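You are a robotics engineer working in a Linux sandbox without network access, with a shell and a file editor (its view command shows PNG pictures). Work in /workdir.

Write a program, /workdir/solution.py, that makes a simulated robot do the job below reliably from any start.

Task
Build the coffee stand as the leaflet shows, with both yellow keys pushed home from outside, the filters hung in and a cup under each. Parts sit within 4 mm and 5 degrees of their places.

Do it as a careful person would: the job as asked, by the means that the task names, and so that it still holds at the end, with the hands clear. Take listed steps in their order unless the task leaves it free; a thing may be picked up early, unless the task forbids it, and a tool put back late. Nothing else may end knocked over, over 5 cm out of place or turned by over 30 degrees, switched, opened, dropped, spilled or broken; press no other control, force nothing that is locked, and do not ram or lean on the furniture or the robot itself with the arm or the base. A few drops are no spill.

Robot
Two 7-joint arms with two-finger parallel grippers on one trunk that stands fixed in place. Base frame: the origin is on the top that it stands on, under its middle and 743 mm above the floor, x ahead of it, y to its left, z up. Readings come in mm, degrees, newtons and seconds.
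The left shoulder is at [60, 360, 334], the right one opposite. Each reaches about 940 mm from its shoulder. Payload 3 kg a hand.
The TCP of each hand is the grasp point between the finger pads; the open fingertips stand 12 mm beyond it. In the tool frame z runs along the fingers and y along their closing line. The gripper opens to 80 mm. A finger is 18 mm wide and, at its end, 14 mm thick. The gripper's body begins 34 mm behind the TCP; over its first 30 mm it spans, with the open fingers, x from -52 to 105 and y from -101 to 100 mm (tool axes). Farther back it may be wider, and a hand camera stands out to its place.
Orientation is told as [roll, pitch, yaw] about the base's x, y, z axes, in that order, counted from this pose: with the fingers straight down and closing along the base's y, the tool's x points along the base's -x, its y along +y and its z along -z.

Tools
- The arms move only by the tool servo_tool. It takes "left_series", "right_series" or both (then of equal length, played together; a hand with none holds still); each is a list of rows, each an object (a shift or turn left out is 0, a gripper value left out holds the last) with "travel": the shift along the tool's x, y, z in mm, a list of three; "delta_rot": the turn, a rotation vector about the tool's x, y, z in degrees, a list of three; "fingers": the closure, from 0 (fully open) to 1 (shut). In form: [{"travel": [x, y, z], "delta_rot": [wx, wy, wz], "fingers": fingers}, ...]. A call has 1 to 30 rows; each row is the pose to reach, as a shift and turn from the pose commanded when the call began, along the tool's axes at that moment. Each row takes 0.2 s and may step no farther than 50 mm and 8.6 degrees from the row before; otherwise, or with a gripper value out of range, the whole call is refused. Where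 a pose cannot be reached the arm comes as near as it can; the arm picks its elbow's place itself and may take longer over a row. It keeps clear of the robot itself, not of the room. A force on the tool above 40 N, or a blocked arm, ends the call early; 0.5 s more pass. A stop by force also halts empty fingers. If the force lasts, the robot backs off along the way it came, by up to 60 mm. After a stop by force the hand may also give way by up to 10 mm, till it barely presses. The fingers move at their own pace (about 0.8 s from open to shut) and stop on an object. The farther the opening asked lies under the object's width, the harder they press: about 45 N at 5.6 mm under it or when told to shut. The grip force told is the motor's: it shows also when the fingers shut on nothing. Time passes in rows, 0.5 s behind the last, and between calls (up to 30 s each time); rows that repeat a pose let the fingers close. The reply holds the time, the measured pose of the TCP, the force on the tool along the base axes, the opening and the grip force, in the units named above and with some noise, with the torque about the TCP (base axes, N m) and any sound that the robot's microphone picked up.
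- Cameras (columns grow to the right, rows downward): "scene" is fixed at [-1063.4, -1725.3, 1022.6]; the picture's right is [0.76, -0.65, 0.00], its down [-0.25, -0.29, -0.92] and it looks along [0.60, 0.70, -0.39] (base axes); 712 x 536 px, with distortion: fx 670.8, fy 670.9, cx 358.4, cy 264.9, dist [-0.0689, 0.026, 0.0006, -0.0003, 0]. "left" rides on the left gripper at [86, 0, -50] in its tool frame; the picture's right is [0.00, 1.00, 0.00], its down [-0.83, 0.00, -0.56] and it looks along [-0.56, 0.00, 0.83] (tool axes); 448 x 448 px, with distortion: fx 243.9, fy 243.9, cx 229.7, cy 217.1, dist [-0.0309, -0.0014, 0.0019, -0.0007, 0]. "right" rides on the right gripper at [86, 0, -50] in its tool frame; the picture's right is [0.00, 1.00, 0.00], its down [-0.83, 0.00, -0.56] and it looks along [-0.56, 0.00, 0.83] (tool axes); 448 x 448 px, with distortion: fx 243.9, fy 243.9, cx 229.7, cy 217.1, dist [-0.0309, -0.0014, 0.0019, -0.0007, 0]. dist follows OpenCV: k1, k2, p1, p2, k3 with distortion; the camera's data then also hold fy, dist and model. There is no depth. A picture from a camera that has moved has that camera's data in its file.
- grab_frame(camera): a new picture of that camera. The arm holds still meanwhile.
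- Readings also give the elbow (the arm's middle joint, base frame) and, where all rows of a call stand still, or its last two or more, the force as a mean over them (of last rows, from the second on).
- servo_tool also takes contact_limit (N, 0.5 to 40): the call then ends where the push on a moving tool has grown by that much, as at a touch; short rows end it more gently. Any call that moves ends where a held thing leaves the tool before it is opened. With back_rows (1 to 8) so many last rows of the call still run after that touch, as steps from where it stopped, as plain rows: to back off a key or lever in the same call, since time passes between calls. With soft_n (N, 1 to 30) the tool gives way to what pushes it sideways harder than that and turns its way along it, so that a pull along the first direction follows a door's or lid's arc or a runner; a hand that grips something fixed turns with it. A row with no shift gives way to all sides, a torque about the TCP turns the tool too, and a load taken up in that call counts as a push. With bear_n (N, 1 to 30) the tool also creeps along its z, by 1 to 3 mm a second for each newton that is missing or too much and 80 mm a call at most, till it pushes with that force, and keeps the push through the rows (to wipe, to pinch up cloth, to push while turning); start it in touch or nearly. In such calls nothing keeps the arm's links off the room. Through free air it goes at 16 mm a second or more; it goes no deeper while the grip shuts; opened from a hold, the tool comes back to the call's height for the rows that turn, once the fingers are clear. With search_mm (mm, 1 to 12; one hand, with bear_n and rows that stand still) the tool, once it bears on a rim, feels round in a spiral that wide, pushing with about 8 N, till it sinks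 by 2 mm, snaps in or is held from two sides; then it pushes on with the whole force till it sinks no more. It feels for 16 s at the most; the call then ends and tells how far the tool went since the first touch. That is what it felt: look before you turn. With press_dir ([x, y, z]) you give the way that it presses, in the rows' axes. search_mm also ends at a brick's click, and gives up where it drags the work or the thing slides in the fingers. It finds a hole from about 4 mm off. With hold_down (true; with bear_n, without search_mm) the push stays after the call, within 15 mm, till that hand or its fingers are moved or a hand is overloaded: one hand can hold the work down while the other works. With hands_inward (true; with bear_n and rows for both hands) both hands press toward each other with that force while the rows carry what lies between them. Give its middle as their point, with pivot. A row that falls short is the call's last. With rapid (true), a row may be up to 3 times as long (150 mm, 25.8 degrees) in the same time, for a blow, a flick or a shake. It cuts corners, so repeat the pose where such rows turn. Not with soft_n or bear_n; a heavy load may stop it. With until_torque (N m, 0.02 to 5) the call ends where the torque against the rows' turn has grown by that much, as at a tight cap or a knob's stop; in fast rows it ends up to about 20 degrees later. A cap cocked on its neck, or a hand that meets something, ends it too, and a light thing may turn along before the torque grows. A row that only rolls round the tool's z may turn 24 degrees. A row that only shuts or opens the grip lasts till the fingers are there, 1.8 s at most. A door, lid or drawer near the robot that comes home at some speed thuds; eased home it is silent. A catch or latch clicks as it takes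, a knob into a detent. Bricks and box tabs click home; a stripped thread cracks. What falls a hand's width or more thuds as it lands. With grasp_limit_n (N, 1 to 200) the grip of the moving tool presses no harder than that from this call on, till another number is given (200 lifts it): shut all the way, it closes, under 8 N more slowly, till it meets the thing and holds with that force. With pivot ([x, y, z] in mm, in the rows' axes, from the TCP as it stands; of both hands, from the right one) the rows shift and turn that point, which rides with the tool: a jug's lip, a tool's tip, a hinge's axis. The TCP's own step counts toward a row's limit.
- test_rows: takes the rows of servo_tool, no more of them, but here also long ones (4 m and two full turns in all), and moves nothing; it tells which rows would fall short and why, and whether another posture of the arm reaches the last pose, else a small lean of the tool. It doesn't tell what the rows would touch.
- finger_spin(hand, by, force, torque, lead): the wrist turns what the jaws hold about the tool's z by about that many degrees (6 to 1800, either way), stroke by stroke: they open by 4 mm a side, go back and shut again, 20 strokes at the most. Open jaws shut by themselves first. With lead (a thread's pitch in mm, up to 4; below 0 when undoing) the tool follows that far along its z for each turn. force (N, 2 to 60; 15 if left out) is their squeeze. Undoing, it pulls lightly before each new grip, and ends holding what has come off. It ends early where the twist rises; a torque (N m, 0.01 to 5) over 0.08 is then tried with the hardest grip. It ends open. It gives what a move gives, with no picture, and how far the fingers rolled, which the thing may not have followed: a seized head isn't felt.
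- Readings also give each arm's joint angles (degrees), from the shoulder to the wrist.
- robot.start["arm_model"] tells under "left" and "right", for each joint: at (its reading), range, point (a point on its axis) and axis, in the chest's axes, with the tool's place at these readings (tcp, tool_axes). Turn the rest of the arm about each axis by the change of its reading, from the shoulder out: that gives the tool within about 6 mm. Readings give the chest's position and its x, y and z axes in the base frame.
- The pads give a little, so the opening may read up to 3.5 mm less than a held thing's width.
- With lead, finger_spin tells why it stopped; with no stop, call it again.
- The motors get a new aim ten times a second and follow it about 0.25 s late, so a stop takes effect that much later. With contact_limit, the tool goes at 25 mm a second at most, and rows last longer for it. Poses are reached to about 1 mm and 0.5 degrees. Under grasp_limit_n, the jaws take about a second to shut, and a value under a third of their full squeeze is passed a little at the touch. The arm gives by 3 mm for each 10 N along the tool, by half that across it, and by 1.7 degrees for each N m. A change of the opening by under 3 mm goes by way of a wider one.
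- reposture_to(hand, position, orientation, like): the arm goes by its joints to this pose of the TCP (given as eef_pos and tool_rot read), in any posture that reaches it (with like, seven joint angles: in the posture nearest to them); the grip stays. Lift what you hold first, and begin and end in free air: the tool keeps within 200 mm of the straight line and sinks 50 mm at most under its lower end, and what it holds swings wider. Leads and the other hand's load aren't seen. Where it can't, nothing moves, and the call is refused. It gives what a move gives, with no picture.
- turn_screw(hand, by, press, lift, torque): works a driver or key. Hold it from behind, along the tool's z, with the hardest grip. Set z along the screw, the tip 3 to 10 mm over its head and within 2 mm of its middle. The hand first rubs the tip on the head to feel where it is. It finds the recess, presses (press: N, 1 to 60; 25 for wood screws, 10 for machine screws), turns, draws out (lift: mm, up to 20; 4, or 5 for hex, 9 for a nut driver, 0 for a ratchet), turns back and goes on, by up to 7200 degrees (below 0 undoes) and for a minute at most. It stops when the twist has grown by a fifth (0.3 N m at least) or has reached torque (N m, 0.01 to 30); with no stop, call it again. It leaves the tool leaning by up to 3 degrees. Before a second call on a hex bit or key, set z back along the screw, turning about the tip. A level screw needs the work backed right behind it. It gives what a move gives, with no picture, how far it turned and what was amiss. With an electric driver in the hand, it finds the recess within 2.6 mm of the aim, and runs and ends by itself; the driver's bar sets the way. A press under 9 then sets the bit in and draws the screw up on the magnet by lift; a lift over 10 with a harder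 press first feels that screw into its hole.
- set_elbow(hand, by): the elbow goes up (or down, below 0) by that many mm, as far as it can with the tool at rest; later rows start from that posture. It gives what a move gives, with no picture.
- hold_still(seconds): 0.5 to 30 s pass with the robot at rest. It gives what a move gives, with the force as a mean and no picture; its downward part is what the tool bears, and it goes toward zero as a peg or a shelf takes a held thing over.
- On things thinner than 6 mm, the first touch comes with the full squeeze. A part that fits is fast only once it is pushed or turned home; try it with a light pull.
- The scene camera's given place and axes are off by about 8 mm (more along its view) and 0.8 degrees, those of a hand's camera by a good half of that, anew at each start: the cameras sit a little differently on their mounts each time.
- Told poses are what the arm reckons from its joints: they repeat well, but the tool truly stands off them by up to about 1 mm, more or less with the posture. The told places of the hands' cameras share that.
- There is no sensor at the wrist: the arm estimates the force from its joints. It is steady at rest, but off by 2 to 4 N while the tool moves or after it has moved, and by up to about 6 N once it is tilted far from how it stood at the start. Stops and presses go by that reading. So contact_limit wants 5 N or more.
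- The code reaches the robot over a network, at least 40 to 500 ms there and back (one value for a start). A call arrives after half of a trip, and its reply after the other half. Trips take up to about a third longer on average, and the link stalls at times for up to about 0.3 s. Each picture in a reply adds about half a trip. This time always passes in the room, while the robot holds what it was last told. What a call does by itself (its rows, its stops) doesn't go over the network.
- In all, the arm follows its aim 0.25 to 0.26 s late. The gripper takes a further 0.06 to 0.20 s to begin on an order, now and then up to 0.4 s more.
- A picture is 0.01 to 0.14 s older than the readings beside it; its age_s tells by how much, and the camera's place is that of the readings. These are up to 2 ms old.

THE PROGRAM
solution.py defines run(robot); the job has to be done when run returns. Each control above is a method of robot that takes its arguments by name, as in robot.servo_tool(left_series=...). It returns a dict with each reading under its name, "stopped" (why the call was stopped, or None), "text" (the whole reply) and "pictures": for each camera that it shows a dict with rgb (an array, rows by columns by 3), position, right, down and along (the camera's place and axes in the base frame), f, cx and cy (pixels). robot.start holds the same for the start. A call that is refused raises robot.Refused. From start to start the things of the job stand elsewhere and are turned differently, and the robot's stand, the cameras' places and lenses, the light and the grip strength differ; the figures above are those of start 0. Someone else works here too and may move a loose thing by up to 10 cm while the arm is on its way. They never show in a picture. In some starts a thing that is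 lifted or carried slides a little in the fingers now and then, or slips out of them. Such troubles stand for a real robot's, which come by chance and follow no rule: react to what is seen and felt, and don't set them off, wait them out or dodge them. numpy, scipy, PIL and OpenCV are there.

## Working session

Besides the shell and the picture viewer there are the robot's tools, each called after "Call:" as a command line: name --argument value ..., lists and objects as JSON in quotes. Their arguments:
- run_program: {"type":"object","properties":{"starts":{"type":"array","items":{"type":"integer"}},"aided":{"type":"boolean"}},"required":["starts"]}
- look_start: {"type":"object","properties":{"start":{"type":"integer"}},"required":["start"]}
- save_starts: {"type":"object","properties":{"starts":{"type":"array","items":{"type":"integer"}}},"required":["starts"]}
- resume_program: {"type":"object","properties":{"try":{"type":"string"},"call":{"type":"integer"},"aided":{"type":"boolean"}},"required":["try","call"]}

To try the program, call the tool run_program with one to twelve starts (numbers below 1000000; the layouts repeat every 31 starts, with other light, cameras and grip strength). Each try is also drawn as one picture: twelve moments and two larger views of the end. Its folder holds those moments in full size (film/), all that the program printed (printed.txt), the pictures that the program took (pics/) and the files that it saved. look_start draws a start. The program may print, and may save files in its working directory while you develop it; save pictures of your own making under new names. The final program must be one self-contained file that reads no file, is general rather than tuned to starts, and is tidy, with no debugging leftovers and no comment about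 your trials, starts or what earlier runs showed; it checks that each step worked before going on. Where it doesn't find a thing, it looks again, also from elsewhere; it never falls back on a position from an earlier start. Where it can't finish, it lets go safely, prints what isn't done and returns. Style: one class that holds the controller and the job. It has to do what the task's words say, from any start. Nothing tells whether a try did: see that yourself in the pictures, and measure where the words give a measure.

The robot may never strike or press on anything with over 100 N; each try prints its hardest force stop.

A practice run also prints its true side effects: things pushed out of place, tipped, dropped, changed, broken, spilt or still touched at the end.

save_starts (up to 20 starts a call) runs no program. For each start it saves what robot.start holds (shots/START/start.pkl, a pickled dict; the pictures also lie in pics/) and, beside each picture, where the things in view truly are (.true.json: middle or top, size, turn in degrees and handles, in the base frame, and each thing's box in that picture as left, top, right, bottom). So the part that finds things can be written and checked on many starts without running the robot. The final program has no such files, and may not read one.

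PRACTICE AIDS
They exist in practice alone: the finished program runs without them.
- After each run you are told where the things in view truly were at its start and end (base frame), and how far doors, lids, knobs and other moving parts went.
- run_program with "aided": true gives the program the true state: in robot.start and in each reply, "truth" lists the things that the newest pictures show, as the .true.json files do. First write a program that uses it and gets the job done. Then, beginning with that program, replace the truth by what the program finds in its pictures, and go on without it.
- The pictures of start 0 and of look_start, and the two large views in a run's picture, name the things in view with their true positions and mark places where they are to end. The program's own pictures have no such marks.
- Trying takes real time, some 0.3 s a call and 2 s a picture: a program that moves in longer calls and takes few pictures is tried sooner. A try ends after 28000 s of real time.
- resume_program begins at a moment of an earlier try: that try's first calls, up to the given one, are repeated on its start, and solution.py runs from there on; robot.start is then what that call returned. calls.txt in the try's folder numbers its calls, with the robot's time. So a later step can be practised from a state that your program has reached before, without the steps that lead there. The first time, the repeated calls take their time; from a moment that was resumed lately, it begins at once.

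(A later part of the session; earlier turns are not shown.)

```bash
cd /workdir; cat src/30_fit.py src/50_arm.py
```

```text
    # ------------------------------------------------------------------------- pictures

    def tool(self, hand):
        return pose(self.state[hand + '_eef_pos']) @ turn('xyz', *self.state[hand + '_tool_rot']) @ DOWN

    def make_view(self, hand, picture):
        rgb = np.ascontiguousarray(picture['rgb'])
        shade = cv2.cvtColor(rgb.astype(np.float32), cv2.COLOR_RGB2YCrCb) * np.float32([1, 2.5, 2.5])
        shade *= 100 / max(float(np.median(shade[:280, :, 0])), 30)
        return Record(hand=hand, tool=self.tool(hand), opening=self.state[hand + '_opening'], rgb=rgb,
                      shade=cv2.GaussianBlur(shade, (0, 0), 0.6), wobble=np.zeros(6), free=None, colours=None,
                      focal=np.array([picture['f'], picture.get('fy', picture['f'])]),
                      centre=np.array([picture['cx'], picture['cy']]),
                      lens=np.array(picture.get('dist', np.zeros(5)), float))

    def camera(self, view):
        return view.tool @ self.mount[view.hand] @ twist(view.wobble)

    @staticmethod
    def pixels(view, local):
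        """Where points, given in the camera's frame, show in the picture."""
        x, y = np.clip(local[:, :2] / np.maximum(local[:, 2:], 1), -2, 2).T
        k1, k2, p1, p2, k3 = view.lens
        square = x * x + y * y
        scale = 1 + square * (k1 + square * (k2 + square * k3))
        bent = np.c_[x * scale + 2 * p1 * x * y + p2 * (square + 2 * x * x),
                     y * scale + 2 * p2 * x * y + p1 * (square + 2 * y * y)]
        return np.where(local[:, 2:] > 1, bent * view.focal + view.centre, -1e4)

    def project(self, view, points):
        return self.pixels(view, carry(inverse(self.camera(view)), points))

    def rays(self, view, pixels):
        matrix = np.r_[np.c_[np.diag(view.focal), view.centre], [[0, 0, 1]]]
        flat = cv2.undistortPoints(np.array(pixels, float).reshape(-1, 1, 2), matrix, view.lens)[:, 0]
        return unit(np.c_[flat, np.ones(len(flat))]) @ self.camera(view)[:3, :3].T

    @staticmethod
    def sample(image, pixels):
        """The picture's values at pixels of any array shape."""
        flat = pixels.reshape(-1, 2).astype(np.float32)
        grid = np.resize(flat, (len(flat) // 1024 + 1, 1024, 2))
        values = cv2.remap(image, grid, None, cv2.INTER_LINEAR)
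        return values.reshape(-1, *image.shape[2:])[:len(flat)].reshape(*pixels.shape[:-1], *image.shape[2:])

    def in_picture(self, view, pixels):
        """Which pixels lie within the picture and clear of the gripper."""
        if view.free is None:
            view.free = np.zeros(view.rgb.shape[:2], np.uint8)
            view.free[4:-4, 4:-4] = 1
            body, _, _, _, *fingers = hand_solids(view.opening)
            pieces = [corners(box((-20, y, -50), (20, y + 30, -33))) for y in range(-105, 105, 30)]
            pieces += [np.r_[corners(a), corners(b)] for a, b in zip(fingers, fingers[1:])
                       if a.frame[1, 3] * b.frame[1, 3] > 0]
            for piece in pieces:
                spots = self.pixels(view, carry(inverse(self.mount[view.hand]), piece))
                hull = cv2.convexHull(spots.round().astype(np.int32))
                cv2.fillConvexPoly(view.free, hull, 0)
                cv2.polylines(view.free, [hull], True, 0, 9)
        column, row = np.clip(pixels.round().astype(int), 0, np.array(view.free.shape[::-1]) - 1).T
        return view.free[row, column] > 0

    def in_sight(self, view, points, things):
        """Which points are neither out of the picture nor behind one of the things."""
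        seen = self.in_picture(view, self.project(view, points))
        rays = self.camera(view)[:3, 3] - points[seen]
        steps = np.r_[1.5, 3, 5, 7, np.arange(10, 60, 4), np.arange(60, 330, 7)]
        within = steps < np.linalg.norm(rays, axis=1)[:, None] - 10
        probes = points[seen][:, None] + unit(rays)[:, None] * steps[:, None]
        hit = np.zeros(within.shape, bool)
        limit = np.broadcast_to(np.where(steps < 10, -0.4, np.where(steps < 60, 0.0, 1.5)), within.shape)
        hit[within] = distance_to(things, probes[within], 2.0) < limit[within]
        seen[seen] = ~hit.any(1)
        return seen

    # -------------------------------------------------------------- fitting shapes to edges

    def visible_edges(self, thing, view, others):
        """A thing's edge points and directions, in its own frame, a few pixels apart in a view."""
        eye = carry(inverse(thing.pose), self.camera(view)[:3, 3])
        points, directions = outline(SHAPES[thing.kind], eye)
        spacing = 0.5 * view.focal[0] / np.linalg.norm(points - eye, axis=1)
        apart = 5 if thing.kind in ('base', 'board', 'rack', 'leaflet') else 3
        keep = np.diff(np.cumsum(spacing) // apart, prepend=0) > 0
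        points, directions = points[keep], directions[keep]
        lengthwise = np.abs((unit(points - eye) * directions).sum(1)) > 0.93
        seen = self.in_sight(view, carry(thing.pose, points), [thing] + others) & ~lengthwise
        return points[seen], directions[seen]

    def edge_profiles(self, view, local, directions, reach):
        """The picture's slope across each modelled edge, and how a shift in space moves that edge."""
        spots = self.pixels(view, local)
        along = unit(self.pixels(view, local + 0.5 * directions) - spots)
        across = along[:, ::-1] * [1, -1]
        steps = np.arange(-reach - 1, reach + 1.01, 0.5)
        grid = (spots[:, None, None] + steps[:, None, None] * across[:, None, None]
                + np.array([-1.2, 0, 1.2])[:, None] * along[:, None, None])
        profile = self.sample(view.shade, grid).mean(2)
        gradient = np.c_[across, -(across * local[:, :2]).sum(1) / local[:, 2]] * view.focal[0] / local[:, 2:]
        return np.linalg.norm(profile[:, 2:] - profile[:, :-2], axis=2), gradient

    def match_edges(self, view, local, directions, reach):
        """How far across each modelled edge the picture's edge lies, with weight and gradient."""
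        slope, gradient = self.edge_profiles(view, local, directions, reach)
        before, middle, after = slope[:, :-2], slope[:, 1:-1], slope[:, 2:]
        steps = np.arange(-reach, reach + 0.01, 0.5)
        peaks = (middle >= after) & (middle > before)
        best = np.arange(len(local)), np.argmax(peaks * middle * np.exp(-0.5 * (steps / reach) ** 2), 1)
        bend = np.maximum(2 * middle[best] - before[best] - after[best], 1e-6)
        error = np.where(peaks[best], steps[best[1]] + 0.25 * (after[best] - before[best]) / bend, 0)
        return error, peaks[best] * ramp(middle[best], 2, 10), gradient

    def pivot(self, thing):
        """The frame in which a thing's freedom is told: the tool that holds it, else its middle."""
        holder = self.holder(thing)
        return self.tool(holder) if holder else pose(carry(thing.pose, SHAPES[thing.kind].points.mean(0)))

    def holder(self, thing):
        return next((hand for hand in HANDS if self.held[hand] is thing), None)

    @staticmethod
    def leverage(pivot, camera, local, gradient):
        """How shifts and turns in the pivot's frame move edges that are given in a camera's frame."""
        between = inverse(pivot) @ camera
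        push = gradient @ between[:3, :3].T
        return np.c_[push, np.cross(carry(between, local), push)]

    def snap(self, thing, views, freedom, spread):
        """Tries many small moves of a thing, some `spread` mm wide, and makes the one that fits best."""
        body, pivot, reach, profiles, rows = SHAPES[thing.kind], self.pivot(thing), 14, [], []
        for view in views:
            points, directions = self.visible_edges(thing, view, self.besides(thing))
            if len(points):
                camera = self.camera(view)
                seen_at = inverse(camera) @ thing.pose
                local = carry(seen_at, points)
                slope, gradient = self.edge_profiles(view, local, directions @ seen_at[:3, :3].T, reach)
                peaks = (slope[:, 1:-1] >= slope[:, 2:]) & (slope[:, 1:-1] > slope[:, :-2])
                profiles.append(peaks * ramp(slope[:, 1:-1], 2, 16))
                rows.append(self.leverage(pivot, camera, local, gradient))
        if not rows:
            return
        profiles, rows = np.vstack(profiles).astype(np.float32), np.vstack(rows)
        scale = freedom * np.repeat([1, 1 / np.linalg.norm(body.points.std(0))], 3)
        chance, best = np.random.default_rng(0), np.zeros((1, 6))
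        for share, blur in ((0.6, 2.5), (0.35, 2), (0.2, 1.5), (0.1, 1.5), (0.05, 1.5)):
            smooth = cv2.GaussianBlur(profiles, (13, 1), blur)
            smooth[:, [0, -1]] = 0
            steps = np.r_[best, best[chance.integers(len(best), size=600)]
                          + chance.normal(0, share * spread, (600, 6)) * scale]
            columns = np.clip(2 * (steps @ rows.T + reach) + 0.5, 0, 4 * reach).astype(int)
            best = steps[np.argsort(-smooth[np.arange(len(rows)), columns].sum(1))[:8]]
        thing.pose = pivot @ twist(best[0]) @ inverse(pivot) @ thing.pose

    def refit(self, thing, views, freedom, spread=8):
        """Finds a thing's exact pose from a rough one."""
        self.snap(thing, views, freedom, spread)
        self.snap(thing, views, freedom, spread / 2)
        self.fit([thing], views, freedom, (2, 2, 2))

    def besides(self, *things):
        return [other for other in self.things if all(other is not thing for thing in things)]

    def fit(self, things, views, freedom=FLAT, reaches=(6, 4, 3, 2, 2), joined=False, calibrate=False):
        """Moves the things till their edges lie on those in the views, and rates the result.

        `freedom` tells, from 0 to 1, how free each shift and turn is; `joined` things move as one.
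        With `calibrate`, the cameras' mounts are fitted too, with the finger pads as marks on the tool.
        """
        count = len(things)
        total = 6 * (count + 2 + len(views))
        stiffness = np.r_[np.tile(np.repeat([0.02, 5.0], 3) / (freedom + 1e-6) ** 2, count),
                          np.tile([0.01] * 3 + [1e4] * 3 if calibrate else [1e12] * 6, 2),
                          np.tile([3.0] * 3 + [4e5] * 3 if len(views) > 1 else [1e12] * 6, len(views))]
        slots = [0] * count if joined else list(range(count))
        pivots, gone = [self.pivot(things[slot]) for slot in slots], np.zeros(total)
        for stage, reach in enumerate(reaches):
            if stage % 3 == 0:
                edges = {(i, k): self.visible_edges(thing, view, self.besides(thing))
                         for i, view in enumerate(views) for k, thing in enumerate(things)}
            normal, pull, tally = np.diag(stiffness), -stiffness * gone, np.zeros((count, 2))
            for i, view in enumerate(views):
                camera = self.camera(view)
                mount_at = 6 * (count + HANDS.index(view.hand)) + np.arange(6)
                targets = [(k, inverse(camera) @ thing.pose, *edges[i, k]) for k, thing in enumerate(things)]
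                if calibrate:
                    targets.append((None, inverse(self.mount[view.hand]), *pad_edges(view.opening)[:2]))
                for k, seen_at, points, directions in targets:
                    if not len(points):
                        continue
                    local = carry(seen_at, points)
                    error, strength, gradient = self.match_edges(view, local, directions @ seen_at[:3, :3].T, reach)
                    weight = strength / (1 + (error / (0.15 + reach / 4)) ** 2)
                    rows, at = -np.c_[gradient, np.cross(local, gradient)], mount_at
                    if k is not None:
                        rows = np.c_[rows, rows, self.leverage(pivots[k], camera, local, gradient)]
                        at = np.r_[at, 6 * (count + 2 + i) + np.arange(6), 6 * slots[k] + np.arange(6)]
                        tally[k] += (strength * (np.abs(error) < np.maximum(1, 220 / local[:, 2]))).sum(), len(error)
                    normal[np.ix_(at, at)] += rows.T @ (rows * weight[:, None])
                    pull[at] += rows.T @ (weight * error)
            steps = np.linalg.solve(normal, pull).reshape(-1, 6)
            gone += steps.ravel()
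            for thing, pivot, step, (matched, seen) in zip(things, pivots, steps[slots], tally):
                thing.pose = pivot @ twist(step) @ inverse(pivot) @ thing.pose
                thing.match, thing.seen = matched / (seen + 15), seen
            for hand, step in zip(HANDS, steps[count:]):
                self.mount[hand] = self.mount[hand] @ twist(step * calibrate)
            for view, step in zip(views, steps[count + 2:]):
                view.wobble = view.wobble + step
        for view in views:
            view.wobble = np.zeros(6)

    def find_pads(self, hand, views):
        """Sets a camera's place on its hand from where the finger pads show."""
        dark = np.log(np.median([cv2.GaussianBlur(v.rgb.max(2), (0, 0), 1) for v in views], axis=0) + 5)
        points, _, away = pad_edges(views[0].opening)
        outside, inside = (carry(inverse(MOUNT), points + s * away) for s in (1.2, -1.2))
        offset = np.zeros(3)
        for spread, step in (((16, 16, 26), 2.0), ((2, 2, 4), 0.5)):
            grid = np.array(list(itertools.product(*[np.arange(-s, s + 0.1, step) for s in spread]))) + offset
            off, on = (self.sample(dark.astype(np.float32), self.pixels(
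                views[0], (side - grid[:, None]).reshape(-1, 3))).reshape(len(grid), -1)
                for side in (outside, inside))
            offset = grid[np.argmax(np.clip(off - on, -0.5, 0.5).mean(1))]
        self.mount[hand] = MOUNT @ pose(offset)


    # ------------------------------------------------------------- the arms' reach and room

    def arm_model(self, hand):
        model = self.state['arm_model'][hand]
        chest = pose(self.state['chest position'], np.transpose(self.state['chest axes']))
        axes = unit(np.array(model['axis']) @ chest[:3, :3].T)
        tool = chest @ pose(model['tcp'], Rotation.from_matrix(np.transpose(model['tool_axes'])).as_matrix())
        limits = np.radians(model['range']).T
        limits[1, 3] -= np.radians(2)       # folded farther, the arm is too near to itself
        return Record(at=np.radians(model['at']), limits=limits, tool=tool, axes=axes,
                      points=carry(chest, model['point']), cross=np.cross(np.eye(3), axes[:, None]), dead_ends=[])

    def joints(self, hand):
        return np.radians(self.state[hand + '_joint angles'])

    def forward(self, hand, angles):
        """For each row of joint angles: the tool's pose, and each joint's place and axis."""
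        arm, angles = self.arms[hand], np.atleast_2d(angles)
        spin, origin, points, axes = np.tile(np.eye(3), (len(angles), 1, 1)), 0, [], []
        for change, point, axis, cross in zip((angles - arm.at).T[..., None, None], arm.points, arm.axes, arm.cross):
            points.append(spin @ point + origin)
            axes.append(spin @ axis)
            spin = spin @ (np.eye(3) + np.sin(change) * cross + (1 - np.cos(change)) * (cross @ cross))
            origin = points[-1] - spin @ point
        tools = np.tile(np.eye(4), (len(angles), 1, 1))
        tools[:, :3, :3], tools[:, :3, 3] = spin @ arm.tool[:3, :3], spin @ arm.tool[:3, 3] + origin
        return tools, np.stack(points, 1), np.stack(axes, 1)

    def solve(self, hand, targets, angles, pull=0.15, rounds=45):
        """Joint angles for the targets, sought from the given ones, and which targets they reach."""
        low, high = self.arms[hand].limits + np.radians([[4], [-4]])
        for remaining in range(rounds, 0, -1):
            tools, points, axes = self.forward(hand, angles)
            spin = Rotation.from_matrix(targets[:, :3, :3] @ tools[:, :3, :3].transpose(0, 2, 1)).as_rotvec()
            error = np.c_[(targets - tools)[:, :3, 3] / 300, spin][..., None]
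            columns = np.concatenate([np.cross(axes, tools[:, None, :3, 3] - points) / 300, axes], 2)
            rows = columns.transpose(0, 2, 1)
            away = np.maximum(low + 0.4 - angles, 0) - np.maximum(angles - high + 0.4, 0)
            drift = (pull * (remaining > 6) * ((REST - angles) * EASE + 4 * away))[..., None]
            step = (drift + columns @ np.linalg.solve(rows @ columns + 1e-3 * np.eye(6), error - rows @ drift))[..., 0]
            angles = np.clip(angles + step / np.maximum(np.abs(step).max(1, keepdims=True) / 0.4, 1), low, high)
        return angles, np.linalg.norm(error, axis=(1, 2)) < 0.002

    def strain(self, hand, angles):
        """How awkward postures are: far from rest, near the joints' ends, stretched out, or not reached before."""
        low, high = self.arms[hand].limits
        room = np.minimum(angles - low, high - angles)
        return ((EASE * (angles - REST) ** 2).sum(-1) / 4 + 2 * (ramp(room, 0.4, 0) ** 2).sum(-1)
                + 3 * ramp(angles[..., 3], 0.95, 0.45)
                + sum(6 * ramp(np.abs(angles - end)[..., :6].max(-1), 0.7, 0.35) for end in self.arms[hand].dead_ends))

    def postures(self, hand, targets, before=None):
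        """For each target a few ways to reach it, the easiest first, and how awkward each is.

        Where the postures that come `before` are given, turning the wrist over from them counts as awkward.
        """
        targets, shoulder = np.array(targets), self.arms[hand].points[0]
        angles = np.tile(POSTURE_SEEDS, (len(targets), 1, 1))
        x, y, _ = (targets[:, :3, 3] - 150 * targets[:, :3, 2] - shoulder).T
        angles[..., 0] += self.arms[hand].axes[0, 2] * np.arctan2(y, x)[:, None]
        tried = np.hypot(x, y)[:, None] < np.where(POSTURE_SEEDS[:, 3] > REST[3], 340, 960)
        costs = np.full(tried.shape, np.inf)
        if tried.any():
            angles[tried], reached = self.solve(hand, targets[tried.nonzero()[0]], angles[tried])
            costs[tried] = np.where(reached, self.strain(hand, angles[tried]), np.inf)
        if before is not None:
            costs += 4 * (np.abs(angles[..., 4] - np.array(before)[:, None, 4]) > 2.2)
        order = np.argsort(costs, axis=1)
        return np.take_along_axis(angles, order[..., None], 1), np.take_along_axis(costs, order, 1)

    def arm_balls(self, hand, angles):
        """For each posture: the tool's pose, and balls (x, y, z, radius) that cover the arm."""
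        tools, points, axes = self.forward(hand, angles)
        shoulder, upper, elbow, wrist = (points[:, i] for i in (1, 2, 3, 4))
        lower = elbow + (wrist - elbow) - axes[:, 4] * ((wrist - elbow) * axes[:, 4]).sum(1, keepdims=True)
        balls = [(shoulder + s * 60 * axes[:, 1], 68) for s in SIDES]
        balls += [(shoulder + t * (upper - shoulder), 64) for t in (0.3, 0.5, 0.7, 0.9)]
        balls += [(elbow + s * 50 * axes[:, 3], 66) for s in SIDES]
        balls += [(lower + t * (wrist - lower), 60) for t in (0.1, 0.3, 0.45)]
        inward = axes[:, 5] * (-1 if hand == 'left' else 1)     # the forearm passes on this side of the wrist
        balls += [(lower + t * (wrist - lower) + 75 * inward, 42) for t in (0.55, 0.7, 0.85)]
        balls += [(wrist + d * inward, 57) for d in (-20, 30, 78)]
        return tools, np.stack([np.c_[centre, np.full(len(centre), radius)] for centre, radius in balls], 1)

    def whole_arm(self, hand, angles):
        """Balls that cover an arm with its hand in one posture."""
        tools, balls = self.arm_balls(hand, angles)
        cover = np.array([(0, -65, -65, 60), (0, 0, -65, 60), (0, 65, -65, 60), (90, 0, -70, 35), (0, 0, -10, 55),
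                          (-25, 25, -140, 65), (0, 0, -200, 55), (0, 0, -255, 50)])
        return np.r_[balls[0], np.c_[carry(tools[0], cover[:, :3]), cover[:, 3]]]

    @staticmethod
    def room(balls, things, reach=40, floor=0):
        """For each row of balls, the least gap between them and the things or the table."""
        points, radii = balls[..., :3].reshape(-1, 3), balls[..., 3].ravel()
        gaps = np.minimum(distance_to(things, points, radii + reach), points[:, 2] - floor) - radii
        return gaps.reshape(len(balls), -1).min(1)

    @staticmethod
    def spread(poses, balls):
        """The balls of a body, once for each of its poses."""
        poses = np.array(poses)
        points = balls[:, :3] @ poses[:, :3, :3].transpose(0, 2, 1) + poses[:, None, :3, 3]
        radii = balls[:, 3] if balls.shape[1] > 3 else np.zeros(len(balls))
        return np.concatenate([points, np.broadcast_to(radii[:, None], (*points.shape[:2], 1))], 2)

    def arm_room(self, hand, angles, things, other=None):
        """For each posture, the least gap between the arm and the things, the robot or the table."""
        tools, balls = self.arm_balls(hand, angles)
        partner = HANDS[hand == 'left']
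        other = self.whole_arm(partner, self.joints(partner) if other is None else other)
        outer = np.concatenate([balls[:, 8:], self.spread(tools, hand_balls(80)[::12])], 1)

        def gaps(first, second):
            apart = np.linalg.norm(first[:, :, None, :3] - second[:, None, :, :3], axis=3)
            return (apart - first[:, :, None, 3] - second[:, None, :, 3]).min((1, 2))
        return np.min([self.room(balls[:, 6:], things), gaps(np.concatenate([balls, outer], 1), other[None]) - 40,
                       gaps(outer[:, 6:], balls[:, :5]) - 5, self.room(outer, self.all('trunk'), 60, -100) - 22], axis=0)

    def path_room(self, hand, start, end, opening):
        """The room along a turn of the joints, evenly, from one posture to another."""
        angles = np.linspace(start, end, int(np.abs(end - start).max() / 0.035) + 2)
        tools, held = self.forward(hand, angles)[0], self.held[hand]
        things = self.besides(held)
        rooms = [self.arm_room(hand, angles, things), self.room(self.spread(tools, hand_balls(opening)), things)]
        if held:
            load = self.spread(tools @ held.in_hand, load_points(held.kind))
            upper = self.arm_balls(hand, angles)[1][:, :8]
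            apart = np.linalg.norm(load[:, ::7, None, :3] - upper[:, None, :, :3], axis=3) - upper[:, None, :, 3]
            rooms += [self.room(load, things), apart.min((1, 2))]
        return np.min(rooms, axis=0), tools[:, :3, 3]

    def route(self, hand, start, goal, opening, margin, roundabout=False):
        """Postures that lead from one to another with a margin of room, or None."""
        ends = [self.path_room(hand, q, q, opening) for q in (start, goal)]
        low, high = self.arms[hand].limits + [[0.12], [-0.12]]

        def clear(first, second):
            rooms, places = self.path_room(hand, first, second, opening)
            needs = [room[0] - 2 + 0.12 * np.linalg.norm(places - place[0], axis=1) for room, place in ends]
            return (rooms >= np.minimum(np.min(needs, axis=0), margin)).all() and places[:, 2].max() < 750

        def sprout(angles, attempt):
            if attempt < 8 or self.chance.random() < 0.4:
                offset = (0, 0, (70, 140, 220, 320)[attempt // 2]) if attempt < 8 else self.chance.normal((0, 0, 90), 80)
                target = moved(self.forward(hand, angles)[0][0], offset)
                return self.solve(hand, target[None], angles[None], pull=0.05, rounds=12)[0][0]
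            aloft = start + self.chance.random(7) * (goal - start) + self.chance.normal(0, 0.35, 7)
            aloft[[1, 3]] = self.chance.normal((-0.2, 1.7), 0.3)
            return angles + self.chance.uniform(0.2, 1) * (aloft - angles)

        def shortened(way):
            farthest = next(i for i in range(len(way) - 1, 0, -1) if i == 1 or clear(way[0], way[i]))
            return [way[farthest]] + (shortened(way[farthest:]) if farthest < len(way) - 1 else [])

        if not roundabout and clear(start, goal):
            return [goal]
        trees = ([[start]], [[goal]])
        for attempt in range(8 * roundabout, 300):
            growing, facing = trees[attempt % 2], trees[1 - attempt % 2]
            branch = growing[0 if attempt < 8 else self.chance.integers(len(growing))]
            tip = np.clip(sprout(branch[-1], attempt), low, high)
            if clear(branch[-1], tip):
                growing.append(branch + [tip])
                for other in sorted(facing, key=lambda way: np.linalg.norm((way[-1] - tip)[:6]))[:3]:
                    if clear(tip, other[-1]):
                        way = (growing[-1] + other[::-1])[::1 if attempt % 2 == 0 else -1]
                        return way[1:] if roundabout else shortened(way)
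        return None
```

```bash
cd /workdir; cat src/40_find.py src/70_move.py
```

```text
    # ------------------------------------------------------------------ finding the things

    @staticmethod
    def tint(view):
        """Each pixel's redness, blueness and brightness, as logarithms."""
        logs = np.log(cv2.GaussianBlur(view.rgb.astype(np.float32), (0, 0), 1) + 4)
        return np.dstack([logs[..., 0] - logs[..., 1], logs[..., 2] - logs[..., 1], logs[..., 1]])

    def learn_table(self, hand, views):
        """Notes how the table looks to a camera, which tells the camera's colour cast."""
        top = lattice(np.arange(130, 560, 10), np.arange(-650, 400, 10), [0])
        spots = [self.project(view, top) for view in views]
        self.table_tint[hand] = np.median(np.vstack(
            [self.sample(self.tint(v), s[self.in_picture(v, s)]) for v, s in zip(views, spots)]), axis=0)

    def colour(self, view, name):
        """How much each pixel has the named colour, from 0 to 1."""
        if view.colours is None:
            red, blue, light = np.moveaxis(self.tint(view) - self.table_tint[view.hand], 2, 0)
            glare = ramp(view.rgb[..., :2].min(2).astype(np.float32), 215, 245)
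            yellow = ramp(-blue + 0.25 * glare, 0.35, 0.5) * ramp(red + 0.15 * glare, -0.1, -0.02)
            wood = ramp(red + 0.6 * blue, 0.06, 0.16)
            view.colours = dict(
                wood=wood, paint=ramp(red, 0.36, 0.54), yellow=yellow * ramp(light, -0.6, -0.3) * (1 - wood),
                tan=ramp(red - blue, 0.14, 0.26) * (1 - wood) * (1 - yellow),
                white=ramp(blue - red, 0.06, 0.14) * ramp(light, -0.8, -0.4) * ramp(red, -0.3, -0.2),
                green=ramp(-red, 0.18, 0.3) * ramp(-blue, -0.15, -0.05),
                plain=ramp(-np.hypot(red, blue), -0.18, -0.12))
        return view.colours[name]

    def colour_at(self, name, points, views, steepness=4):
        """That colour's share at points of the room, over the views, and how well they are seen."""
        total, weight = np.zeros(len(points)), np.zeros(len(points))
        for view in views:
            spots = self.project(view, points)
            seen = np.flatnonzero(self.in_picture(view, spots))
            steep = unit(self.camera(view)[:3, 3] - points[seen])[:, 2] ** steepness + 0.02
            total[seen] += steep * self.sample(self.colour(view, name), spots[seen])
            weight[seen] += steep
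        return total / np.maximum(weight, 1e-6), weight

    def flat_guesses(self, kind, views, area, level=0.0):
        """Poses in an area at which a level thing's outline best matches its colour from above."""
        looks, body, cell = LOOKS[kind], SHAPES[kind], 3.0
        middle = (body.low + body.high) / 2 * [1, 1, 0]
        radius = int(np.linalg.norm(body.high[:2] - middle[:2]) / cell) + 7
        xs, ys = (np.arange(low - radius * cell, high + radius * cell, cell) for low, high in area)
        share, _ = self.colour_at(looks.colour, lattice(xs, ys, [level + looks.top]), views)
        chart = share.reshape(len(xs), len(ys)).astype(np.float32)
        if looks.colour == 'white':     # the robot is white too
            chart[xs < 135] = 0
        steps = np.arange(-radius, radius + 1) * cell
        depth = shape_distance(body, lattice(steps, steps, [looks.top - 1 - looks.rest]) + middle)
        inside, outside = (depth < 0) & (depth > -looks.band), (depth > 3) & (depth < 3 + looks.band)
        pattern = (inside / inside.sum() - outside / outside.sum()).reshape(len(steps), -1).astype(np.float32)
        scores = np.array([cv2.matchTemplate(chart, cv2.warpAffine(
            pattern, cv2.getRotationMatrix2D((radius, radius), float(yaw), 1), pattern.shape), cv2.TM_CCORR)
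            for yaw in looks.yaws])
        best, apart = scores.max(0), max(10, int(min(body.high[:2] - middle[:2]) / cell))
        for _ in range(12):
            i, j = np.unravel_index(np.argmax(best), best.shape)
            if best[i, j] < 0.12:
                break
            yield (shift(xs[i + radius], ys[j + radius], level + looks.rest)
                   @ turn('z', looks.yaws[np.argmax(scores[:, i, j])]) @ pose(-middle))
            best[max(i - apart, 0):i + apart + 1, max(j - apart, 0):j + apart + 1] = 0

    def spots(self, name, views, area):
        """Places over an area at which several views show a small patch of the named colour."""
        patches, rays = [], []
        for view in views:
            mask = (self.colour(view, name) > 0.5).astype(np.uint8)
            _, labels, stats, centres = cv2.connectedComponentsWithStats(mask)
            small = (stats[:, 4] >= 12) & (stats[:, 4] < 5000) & self.in_picture(view, np.nan_to_num(centres))
            for i in np.flatnonzero(small):
                left, top, width, height, size = stats[i]
                small[i] = mask[max(top - 12, 0):top + height + 12, max(left - 12, 0):left + width + 12].sum() < 2 * size
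            patch = small[labels].astype(np.float32)
            patches.append(0.6 * cv2.GaussianBlur(patch, (0, 0), 1.5) + 0.8 * cv2.GaussianBlur(patch, (0, 0), 5))
            if small.any():
                rays += [(self.camera(view)[:3, 3], ray) for ray in self.rays(view, centres[small]) if ray[2] < -0.3]
        if not rays:
            return []
        heights = np.arange(2, 250, 2.0)
        points = np.vstack([eye + np.outer((heights - eye[2]) / ray[2], ray) for eye, ray in rays])
        support, doubt = np.zeros(len(points)), np.zeros(len(points))
        for view, patch in zip(views, patches):
            pixels = self.project(view, points)
            seen, value = self.in_picture(view, pixels), self.sample(patch, pixels)
            support, doubt = support + seen * value, doubt + seen * (1 - value)
        within = np.all([(points[:, i] > low) & (points[:, i] < high) for i, (low, high) in enumerate(area)], axis=0)
        score = np.where(within & (support > 1.25), support - 0.25 * doubt, -np.inf).reshape(len(rays), -1)
        eyes, ways = np.array(rays).transpose(1, 0, 2)
        across = np.eye(3) - ways[:, :, None] * ways[:, None]
        places = []
        while len(places) < 7 and score.max() > -1:
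            ray, step = np.unravel_index(np.argmax(score), score.shape)
            place = points[ray * len(heights) + step]
            for reach in (12, 6, 4, 4):
                misses = (across @ (eyes - place)[..., None])[..., 0]
                weight = 1 / (1 + (np.linalg.norm(misses, axis=1) / reach) ** 4)
                place = place + np.linalg.solve(np.tensordot(weight, across, 1) + 0.01 * np.eye(3), weight @ misses)
            score[ray], score[np.linalg.norm(misses, axis=1) < 14] = -np.inf, -np.inf
            if all(np.linalg.norm(place - other) > 15 for other in places):
                places.append(place)
        return places

    def colour_rating(self, name, poses, inside, outside, views):
        """How well each pose puts some points on a colour and others off it."""
        poses = np.array(poses)
        points = np.r_[inside, outside] @ poses[:, :3, :3].transpose(0, 2, 1) + poses[:, None, :3, 3]
        share = self.colour_at(name, points.reshape(-1, 3), views, 0)[0].reshape(len(poses), -1)
        return share[:, :len(inside)].mean(1) - share[:, len(inside):].mean(1)

    def edge_rating(self, kind, poses, views):
        """How well each pose puts a shape's edges near edges in the views."""
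        ratings = np.zeros(len(poses))
        for view, (i, placed) in itertools.product(views, enumerate(poses)):
            seen_at = inverse(self.camera(view)) @ placed
            points, directions = (each[::8] for each in outline(SHAPES[kind], inverse(seen_at)[:3, 3]))
            local = carry(seen_at, points)
            seen = self.in_picture(view, self.pixels(view, local))
            if seen.any():
                error, strength, _ = self.match_edges(view, local[seen], directions[seen] @ seen_at[:3, :3].T, 3)
                ratings[i] += (strength * np.exp(-(error / 2) ** 2) - 0.25).sum()
        return ratings

    def clue(self, kind, view):
        """Two pictures: where a view shows a kind's colour, and which of its pixels can tell."""
        telling = self.in_picture(view, lattice(*map(np.arange, view.rgb.shape[:2]))[:, ::-1]).reshape(view.rgb.shape[:2])
        telling = telling.astype(np.uint8)
        for thing in (t for t in self.things if t.kind in ALIKE[kind]):
            local = carry(inverse(self.camera(view)), points_of(thing))
            if (local[:, 2] > 20).any():
                hull = cv2.convexHull(self.pixels(view, local[local[:, 2] > 20]).round().astype(np.int32))
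                cv2.fillConvexPoly(telling, hull, 0)
        colour = self.colour(view, LOOKS[kind].mark)
        return cv2.GaussianBlur(np.dstack([colour * telling, telling]).astype(np.float32), (0, 0), 1.5)

    def stray_guesses(self, kind, views, area):
        """Yields, place by place, the likely poses of a thing that may have fallen anyhow."""
        body, clues, chance = SHAPES[kind], [self.clue(kind, view) for view in views], np.random.default_rng(0)
        size, middle = np.linalg.norm(body.high - body.low), (body.low + body.high) / 2
        inside, outside = colour_probes(kind)

        def share(points, chosen):
            total = sum(self.sample(clues[i], self.project(views[i], points.reshape(-1, 3))) for i in chosen)
            return (total[:, 0] / (total[:, 1] + 0.7)).reshape(points.shape[:-1])

        def rate(poses, chosen):
            points = self.spread(poses @ pose(-middle), np.r_[inside, outside])[..., :3]
            shares = share(points, chosen)
            return (shares[:, :len(inside)].mean(1) - shares[:, len(inside):].mean(1)
                    - 0.3 * ramp(points[:, :len(inside), 2].min(1), -1, -15))

        def varied(poses, spread, lean):
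            steps = chance.normal(0, 1, (len(poses), 6)) * spread * np.r_[1, 1, 1, np.array([lean, lean, 1]) * 3 / size]
            poses = poses.copy()
            poses[:, :3, 3] += steps[:, :3]
            poses[:, :3, :3] = Rotation.from_rotvec(steps[:, 3:]).as_matrix() @ poses[:, :3, :3]
            return poses

        cells = lattice(*[np.arange(low, high, 8) for low, high in area], np.r_[6:110:8, 206:250:8])
        support = share(cells, range(len(views))) - 0.15 * ramp(cells[:, 2], 30, 200)
        cells, support = cells[support > 0.3], support[support > 0.3]
        fellows = distance_to([t for t in self.things if t.kind in (*ALIKE[kind], 'trunk')], cells, 9)
        borne = (fellows > 8) & ((cells[:, 2] < 60) | (distance_to(self.found(), cells, size) < size / 3))
        cells, support = cells[borne], support[borne]
        for _ in range(4):
            if not len(cells):
                return
            place = cells[np.argmax(support)]
            around = np.linalg.norm(cells - place, axis=1) < size / 2
            near = self.best_views(place, views)
            chosen, lean = [i for i, view in enumerate(views) if any(view is v for v in near)], float(size > 200)
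            seeds = chance.choice(cells[around], 3000, p=support[around] ** 4 / (support[around] ** 4).sum())
            cells, support = cells[~around], support[~around]
            spins = Rotation.from_rotvec(np.outer(chance.uniform(0, 7, 3000), UP)).as_matrix()
            spins = spins @ chance.choice([way.pose[:3, :3] for way in LYING[kind]], 3000)
            spins[:int(1500 * lean)] = Rotation.random(3000, chance).as_matrix()[:int(1500 * lean)]
            poses = np.tile(np.eye(4), (3000, 1, 1))
            poses[:, :3, :3], poses[:, :3, 3] = spins, seeds + (spins @ (middle - chance.choice(inside, 3000))[..., None])[..., 0]
            poses = poses[np.argsort(-rate(poses, chosen))[:80]]
            for spread in (10, 7, 5, 3, 2, 1):
                brood = np.concatenate([poses[None], varied(np.tile(poses, (20, 1, 1)), spread * size ** 0.5 / 10, lean).reshape(20, -1, 4, 4)])
                ratings = rate(brood.reshape(-1, 4, 4), chosen).reshape(21, -1)
                poses, ratings = brood[ratings.argmax(0), np.arange(len(poses))], ratings.max(0)
            poses = [p @ pose(-middle) for p in poses[ratings > max(0.75 * ratings.max(), 0.1)]]
            yield near, self.best_guesses(kind, poses, near, 6)

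    def best_guesses(self, kind, poses, views, count):
        """Those of the poses whose edges fit the views best, and that differ from each other."""
        guesses = []
        for i in np.argsort(-self.edge_rating(kind, poses, views)):
            if len(guesses) < count and all(np.any(np.greater(gap(poses[i], other), (20, 15))) for other in guesses):
                guesses.append(poses[i])
        return guesses

    def filter_guesses(self, place, views):
        """Poses of a filter whose grip is at a green spot."""
        inside, outside = lattice(np.arange(-21, 22, 7), [-4.5, 4.5], [-4.5, 4.5]), lattice([-33, 33], [0], [0])
        poses = [pose(place) @ turn('yz', rise, yaw) for rise in range(-80, 81, 16) for yaw in range(0, 180, 12)]
        chance = np.random.default_rng(0)
        for spread in (6, 4, 2, 1, 0):
            ratings = self.colour_rating('green', poses, inside, outside, views)
            grip = poses[np.argmax(ratings)]
            poses = [grip] + [grip @ twist(step) for step in chance.normal(0, spread, (150, 6)) * [1.5, .6, .6, 0, .04, .04]]
        if ratings.max() < 0.3:
            return []
        poses = [grip @ turn('xz', roll, end) @ shift(-np.mean(GRIP_X), 0, -GRIP_Z)
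                 for end in (0, 180) for roll in range(0, 360, 10)]
        poses = [p for p in poses if carry(p, np.r_[ring(0, 40, 3), [(0, 0, -85)]])[:, 2].min() > -18
                 and (p[2, 2] > -0.5 or p[2, 3] < 60)]
        return self.best_guesses('filter', poses, views, 3)

    def best_views(self, point, views, count=5):
        """The views that show a point from nearest and steepest."""
        seeing = [v for v in views if self.in_picture(v, self.project(v, point[None]))[0]]
        offsets = [self.camera(v)[:3, 3] - point for v in seeing]
        return [seeing[i] for i in np.argsort([o @ o / max(o[2], 1) for o in offsets])[:count]]

    def guesses(self, kind, views, area):
        """Yields, for each place where such a thing may lie as usual, the views of it and its likely poses."""
        if kind == 'filter':
            for place in self.spots('green', views, area):
                near = self.best_views(place, views)
                yield near, self.filter_guesses(place, near)
        for guess in self.flat_guesses(kind, views, area) if LOOKS[kind].top else ():
            near, poses = self.best_views(self.middle(part(kind, guess)), views), [guess]
            if kind == 'upright':
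                poses.append(guess @ shift(228) @ turn('z', 180))
            elif kind == 'leaflet':
                poses.append(guess @ shift(200) @ turn('z', 180))
            elif kind == 'cup':
                cup = part(kind, guess)
                self.snap(cup, near, FLAT * (np.arange(6) < 3), 8)
                poses = self.handle_guesses(cup, near)
            yield near, poses

    def handle_ratings(self, cup, views):
        """How well the views show a cup's handle at each turn of the cup, two degrees apart."""
        turns = cup.pose @ np.array([turn('z', yaw) for yaw in range(0, 360, 2)])
        ratings, others = np.zeros(len(turns)), [part('bowl', cup.pose)] + self.besides(cup)
        for view in views:
            camera = self.camera(view)
            edges = np.array([outline(SHAPES['handle'], carry(inverse(placed), camera[:3, 3])) for placed in turns])[:, :, ::4]
            directions = (edges[:, 1] @ turns[:, :3, :3].transpose(0, 2, 1)).reshape(-1, 3)
            points = (edges[:, 0] @ turns[:, :3, :3].transpose(0, 2, 1) + cup.pose[:3, 3]).reshape(-1, 3)
            seen = self.in_sight(view, points, others) & (np.abs((unit(points - camera[:3, 3]) * directions).sum(1)) < 0.93)
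            if seen.any():
                local = carry(inverse(camera), points[seen])
                error, strength, _ = self.match_edges(view, local, directions[seen] @ camera[:3, :3], 2)
                shown = strength * np.exp(-(error / np.maximum(1, 220 / local[:, 2])) ** 2) - 0.3
                ratings += np.bincount(np.flatnonzero(seen) // edges.shape[2], shown, len(turns))
        return ratings

    def handle_guesses(self, cup, views):
        """The two likeliest poses of a cup whose body is known."""
        ratings, yaws = self.handle_ratings(cup, views), np.arange(0, 360, 2)
        first = yaws[np.argmax(ratings)]
        second = yaws[np.argmax(np.where(np.cos(np.radians(yaws - first)) < 0.96, ratings, -np.inf))]
        return [cup.pose @ turn('z', yaw) for yaw in (first, second)]

    def twins(self, thing, views):
        """Other poses in which a fallen thing would fill nearly the same room."""
        if thing.kind == 'cup':
            flipped = part('cup', thing.pose @ shift(z=58) @ turn('x', 180))
            return self.handle_guesses(thing, views) + self.handle_guesses(flipped, views)
        return [thing.pose @ shift(210) @ turn('z', 180)] if thing.kind == 'upright' else []

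    @staticmethod
    def middle(thing):
        body = SHAPES[thing.kind]
        return carry(thing.pose, (body.low + body.high) / 2)

    def overlaps(self, thing, others, share=0.2):
        """Whether a thing would stand inside one of the others, or is one of them seen again."""
        edges = carry(thing.pose, SHAPES[thing.kind].points[::6])
        edges += 2 * unit(self.middle(thing) - edges) - [0, 0, 1]
        return ((distance_to(others, edges, 5) < -0.5).mean() > share or edges[:, 2].min() < -15
                or any(np.linalg.norm(self.middle(t) - self.middle(thing)) < 18
                       for t in others if t.kind == thing.kind))

    def flattened(self, thing):
        """The nearest pose in which a thing lies flat on the table or on another thing."""
        way = max(LYING[thing.kind], key=lambda way: way.pose[2, :3] @ thing.pose[2, :3])
        spin = Rotation.align_vectors(UP, thing.pose[:3, :3] @ way.pose[2, :3])[0].as_matrix()
        placed = pose(self.middle(thing), spin) @ pose(-self.middle(thing)) @ thing.pose
        under = np.r_[self.middle(thing)[None], (points_of(thing)[::9] + self.middle(thing)) / 2] * [1, 1, 0]
        levels = [level for level in LEVELS
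                  if not level or distance_to(self.besides(thing), under + (level - 1) * UP, 1).min() < 0]
        placed[2, 3] = min(way.pose[2, 3] + np.array(levels), key=lambda z: abs(z - placed[2, 3]))
        return placed

    def locate(self, thing, views, spread=8):
        """Fits a thing to the views. One that can fall is taken to lie flat unless it clearly leans."""
        if thing.kind not in ALIKE:
            return self.refit(thing, views, LOOKS[thing.kind].freedom, spread)
        if thing.kind in ('upright', 'board') and thing.pose[2, 2] < 0:     # both its faces are alike
            thing.pose = thing.pose @ shift(z=14 * (thing.kind == 'board')) @ turn('x', 180)
        flat, leaning = part(thing.kind, self.flattened(thing)), part(thing.kind, thing.pose)
        known, self.things = self.things, self.besides(thing)
        self.refit(flat, views, FLAT, spread)
        if flat.match < 0.7:
            self.refit(leaning, views, FREE, spread)
            again = part(thing.kind, self.flattened(leaning))
            self.refit(again, views, FLAT, spread / 2)
            flat = max(flat, again, key=merit)
        leans = np.any(np.greater(gap(leaning.pose, self.flattened(leaning)), (5, 4))) and points_of(leaning)[:, 2].min() > -5
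        best = leaning if leans and leaning.match > flat.match + 0.12 and merit(leaning) > merit(flat) else flat
        self.things, thing.pose, thing.match, thing.seen = known, best.pose, best.match, best.seen

    def credible(self, thing, views):
        """Whether a fitted thing matches the views, has its colour, and rests on something."""
        if thing.kind not in ALIKE or thing.match < LOOKS[thing.kind].least:
            return thing.match >= LOOKS[thing.kind].least
        points = points_of(thing)
        air = min(points[:, 2].min(), distance_to(self.besides(thing), points, 9).min())
        return air < 7 and self.has_colour(thing, views)

    def has_colour(self, thing, views):
        points = carry(thing.pose, colour_probes(thing.kind)[0])
        return self.colour_at(LOOKS[thing.kind].mark, points, views, 0)[0].mean() > 0.2

    def detect(self, kind, views, wanted, area=TABLE, fallen=False):
        """Up to so many things of a kind that the views show and that aren't known yet, best first."""
        found, guesses = [], itertools.islice(self.guesses(kind, views, area), 4 if fallen else None)
        if kind in ALIKE and (fallen or kind == 'key'):
            guesses = itertools.chain(guesses, self.stray_guesses(kind, views, area))
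        for near, poses in guesses:
            tries = [part(kind, p) for p in poses]
            tries = [t for t in tries if not self.overlaps(t, self.things + [f for f in found if plain(f)], 0.5)]
            for thing in tries:
                self.locate(thing, near)
            best = max(tries, key=merit, default=None)
            for twin in self.twins(best, near) if fallen and best and best.match > 0.25 else ():
                tries.append(part(kind, twin))
                self.locate(tries[-1], near)
            if self.chatty: print('   ', kind, [(self.middle(t).round(), t.pose[2, :3].round(1), round(heading(t.pose)), round(float(t.match), 2), int(t.seen)) for t in tries])  #DEV
            tries = [t for t in tries if self.credible(t, near) and not self.overlaps(t, self.things)]
            ranked, found = sorted(found + sorted(tries, key=merit)[-1:], key=lambda t: -(merit(t) if fallen else t.match)), []
            for thing in ranked:
                found += [] if self.overlaps(thing, found) else [thing]
            if sum(map(plain, found)) >= wanted:
                break
        return found[:wanted]

    def found(self):
        return [thing for thing in self.things if thing.kind in LOOKS]

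    def missing(self, kind):
        return LOOKS[kind].count - sum(thing.kind == kind for thing in self.things)

    def calibrate(self, views):
        """Fits the cameras' mounts to the finger pads and to the largest things."""
        for hand in HANDS:
            own = [view for view in views if view.hand == hand]
            self.find_pads(hand, own)
            self.learn_table(hand, own)
        for kind in ('base', 'board', 'rack'):
            self.things += self.detect(kind, views, 1)
        self.fit(self.found(), views, reaches=(6, 4, 3, 2, 2, 2), calibrate=True)

    # ------------------------------------------------------------------- moving the arms

    def act(self, control, **arguments):
        """Calls a control and notes the readings; tells why the call was stopped, or None."""
        self.state = getattr(self.robot, control)(**arguments)
        stopped = self.state['stopped'] or ('it leant on something' if 'leant on' in self.state['text'] else None)
        if stopped and 'left the tool' in stopped:
            self.state = self.robot.hold_still(seconds=1)
            self.ncall += 1  #DEV
        for hand, thing in self.held.items():
            if thing:
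                thing.pose = self.tool(hand) @ thing.in_hand
                if self.opening(hand) < self.grip[hand] / 2:
                    self.lose(hand)
        return stopped

    def lose(self, hand):
        """Notes that the held thing has fallen, and that it may have hit others."""
        thing, self.held[hand] = self.held[hand], None
        thing.pose = moved(thing.pose, -max(points_of(thing)[:, 2].min(), 0) * UP)
        for other in self.found():
            other.sure &= bool(distance_to([other], points_of(thing)[::4], 60).min() > 50 or other.kind == 'leaflet')
        thing.match = 0.0
        self.set_fingers(hand, self.grip[hand])
        raise Setback(f'the {thing.kind} slipped out of the fingers')

    def opening(self, hand):
        return self.state[hand + '_opening']

    def force(self, hand):
        return np.array(self.state[hand + '_contact_force'])

    def slide(self, hand, target, speed=120, **options):
        """Moves the tool straight to a pose; tells why it was stopped on the way, or None."""
        start = self.tool(hand)
        distance, angle = gap(start, target)
        count = int(min(max(5 * distance / speed, angle / 5), 29)) + 1
        steps = [inverse(start) @ blend(start, target, (i + 1) / count) for i in range(count)]
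        rows = [dict(travel=step[:3, 3].tolist(),
                     delta_rot=Rotation.from_matrix(step[:3, :3]).as_rotvec(degrees=True).tolist()) for step in steps]
        return self.act('servo_tool', **{hand + '_series': rows}, **options)

    def feel(self, hand, target, limit=7):
        """Moves the tool slowly toward a pose till it touches something; tells how far short it stays."""
        self.slide(hand, target, 25, contact_limit=limit)
        return gap(self.tool(hand), target)[0]

    def glide(self, hand, target, speed=120):
        """Moves the tool straight to a pose through free air, and makes sure that it gets there."""
        stopped = self.slide(hand, target, speed)
        if stopped or np.any(np.greater(gap(self.tool(hand), target), (5, 3))):
            raise Setback(f'the {hand} arm fell short of its aim')

    def set_fingers(self, hand, opening):
        """Opens or shuts the fingers; tells why they were stopped, or None."""
        if abs(opening - self.opening(hand)) <= 1:
            return None
        return self.act('servo_tool', **{hand + '_series': [dict(fingers=1 - opening / 80)]})

    def swing(self, hand, goal):
        """Turns the joints evenly to a posture, in pieces that keep close to that way; tells whether it got there."""
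        start = self.joints(hand)
        for angles in np.linspace(start, goal, int(np.abs(goal - start).max() / 1.0) + 2)[1:]:
            tool = self.forward(hand, angles)[0][0]
            try:
                stopped = self.act('reposture_to', hand=hand, position=tool[:3, 3].tolist(),
                                   orientation=roll_pitch_yaw(tool @ DOWN), like=np.degrees(angles).tolist())
            except self.robot.Refused:
                return False
            if stopped and 'left the tool' not in stopped:
                self.rise(hand)
                return False
        return gap(self.tool(hand), tool)[0] < 15

    def rise(self, hand):
        """Draws the tool back or up a little, whichever leaves it more room."""
        tools = [self.tool(hand) @ shift(z=-40), moved(self.tool(hand), 40 * UP)]
        self.feel(hand, tools[np.argmax(self.hand_room(tools, self.opening(hand), self.besides(self.held[hand])))], 15)

    def travel(self, hand, goal):
        """Brings an arm to a posture through free air; where it is stopped, it tries by another way."""
        if np.abs(self.joints(hand) - goal).max() < (0.1 if goal is PARKED else 0.02):
            return
        for attempt in range(4):
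            way = next(filter(None, (self.route(hand, self.joints(hand), goal, self.opening(hand), margin, attempt > 0)
                                     for margin in (25, 14, 7))), None)
            if way and all(self.swing(hand, angles) for angles in way):
                return
            self.note('!! no way' if way is None else '!! stopped', hand, np.degrees(self.joints(hand)), np.degrees(goal))  #DEV
            if way is None and attempt:
                break
            if way is None:
                self.rise(hand)
        self.arms[hand].dead_ends += [] if goal is PARKED else [goal]
        raise Setback(f'no free way for the {hand} arm')

    def go(self, hand, goal, opening=None):
        """Brings an arm to a posture, after the other one has got out of its way."""
        self.travel(HANDS[hand == 'left'], PARKED)
        if opening:
            self.set_fingers(hand, opening)
        self.travel(hand, goal)

    def look(self, hand):
        return self.make_view(hand, self.robot.grab_frame(camera=hand)['pictures'][hand])
```

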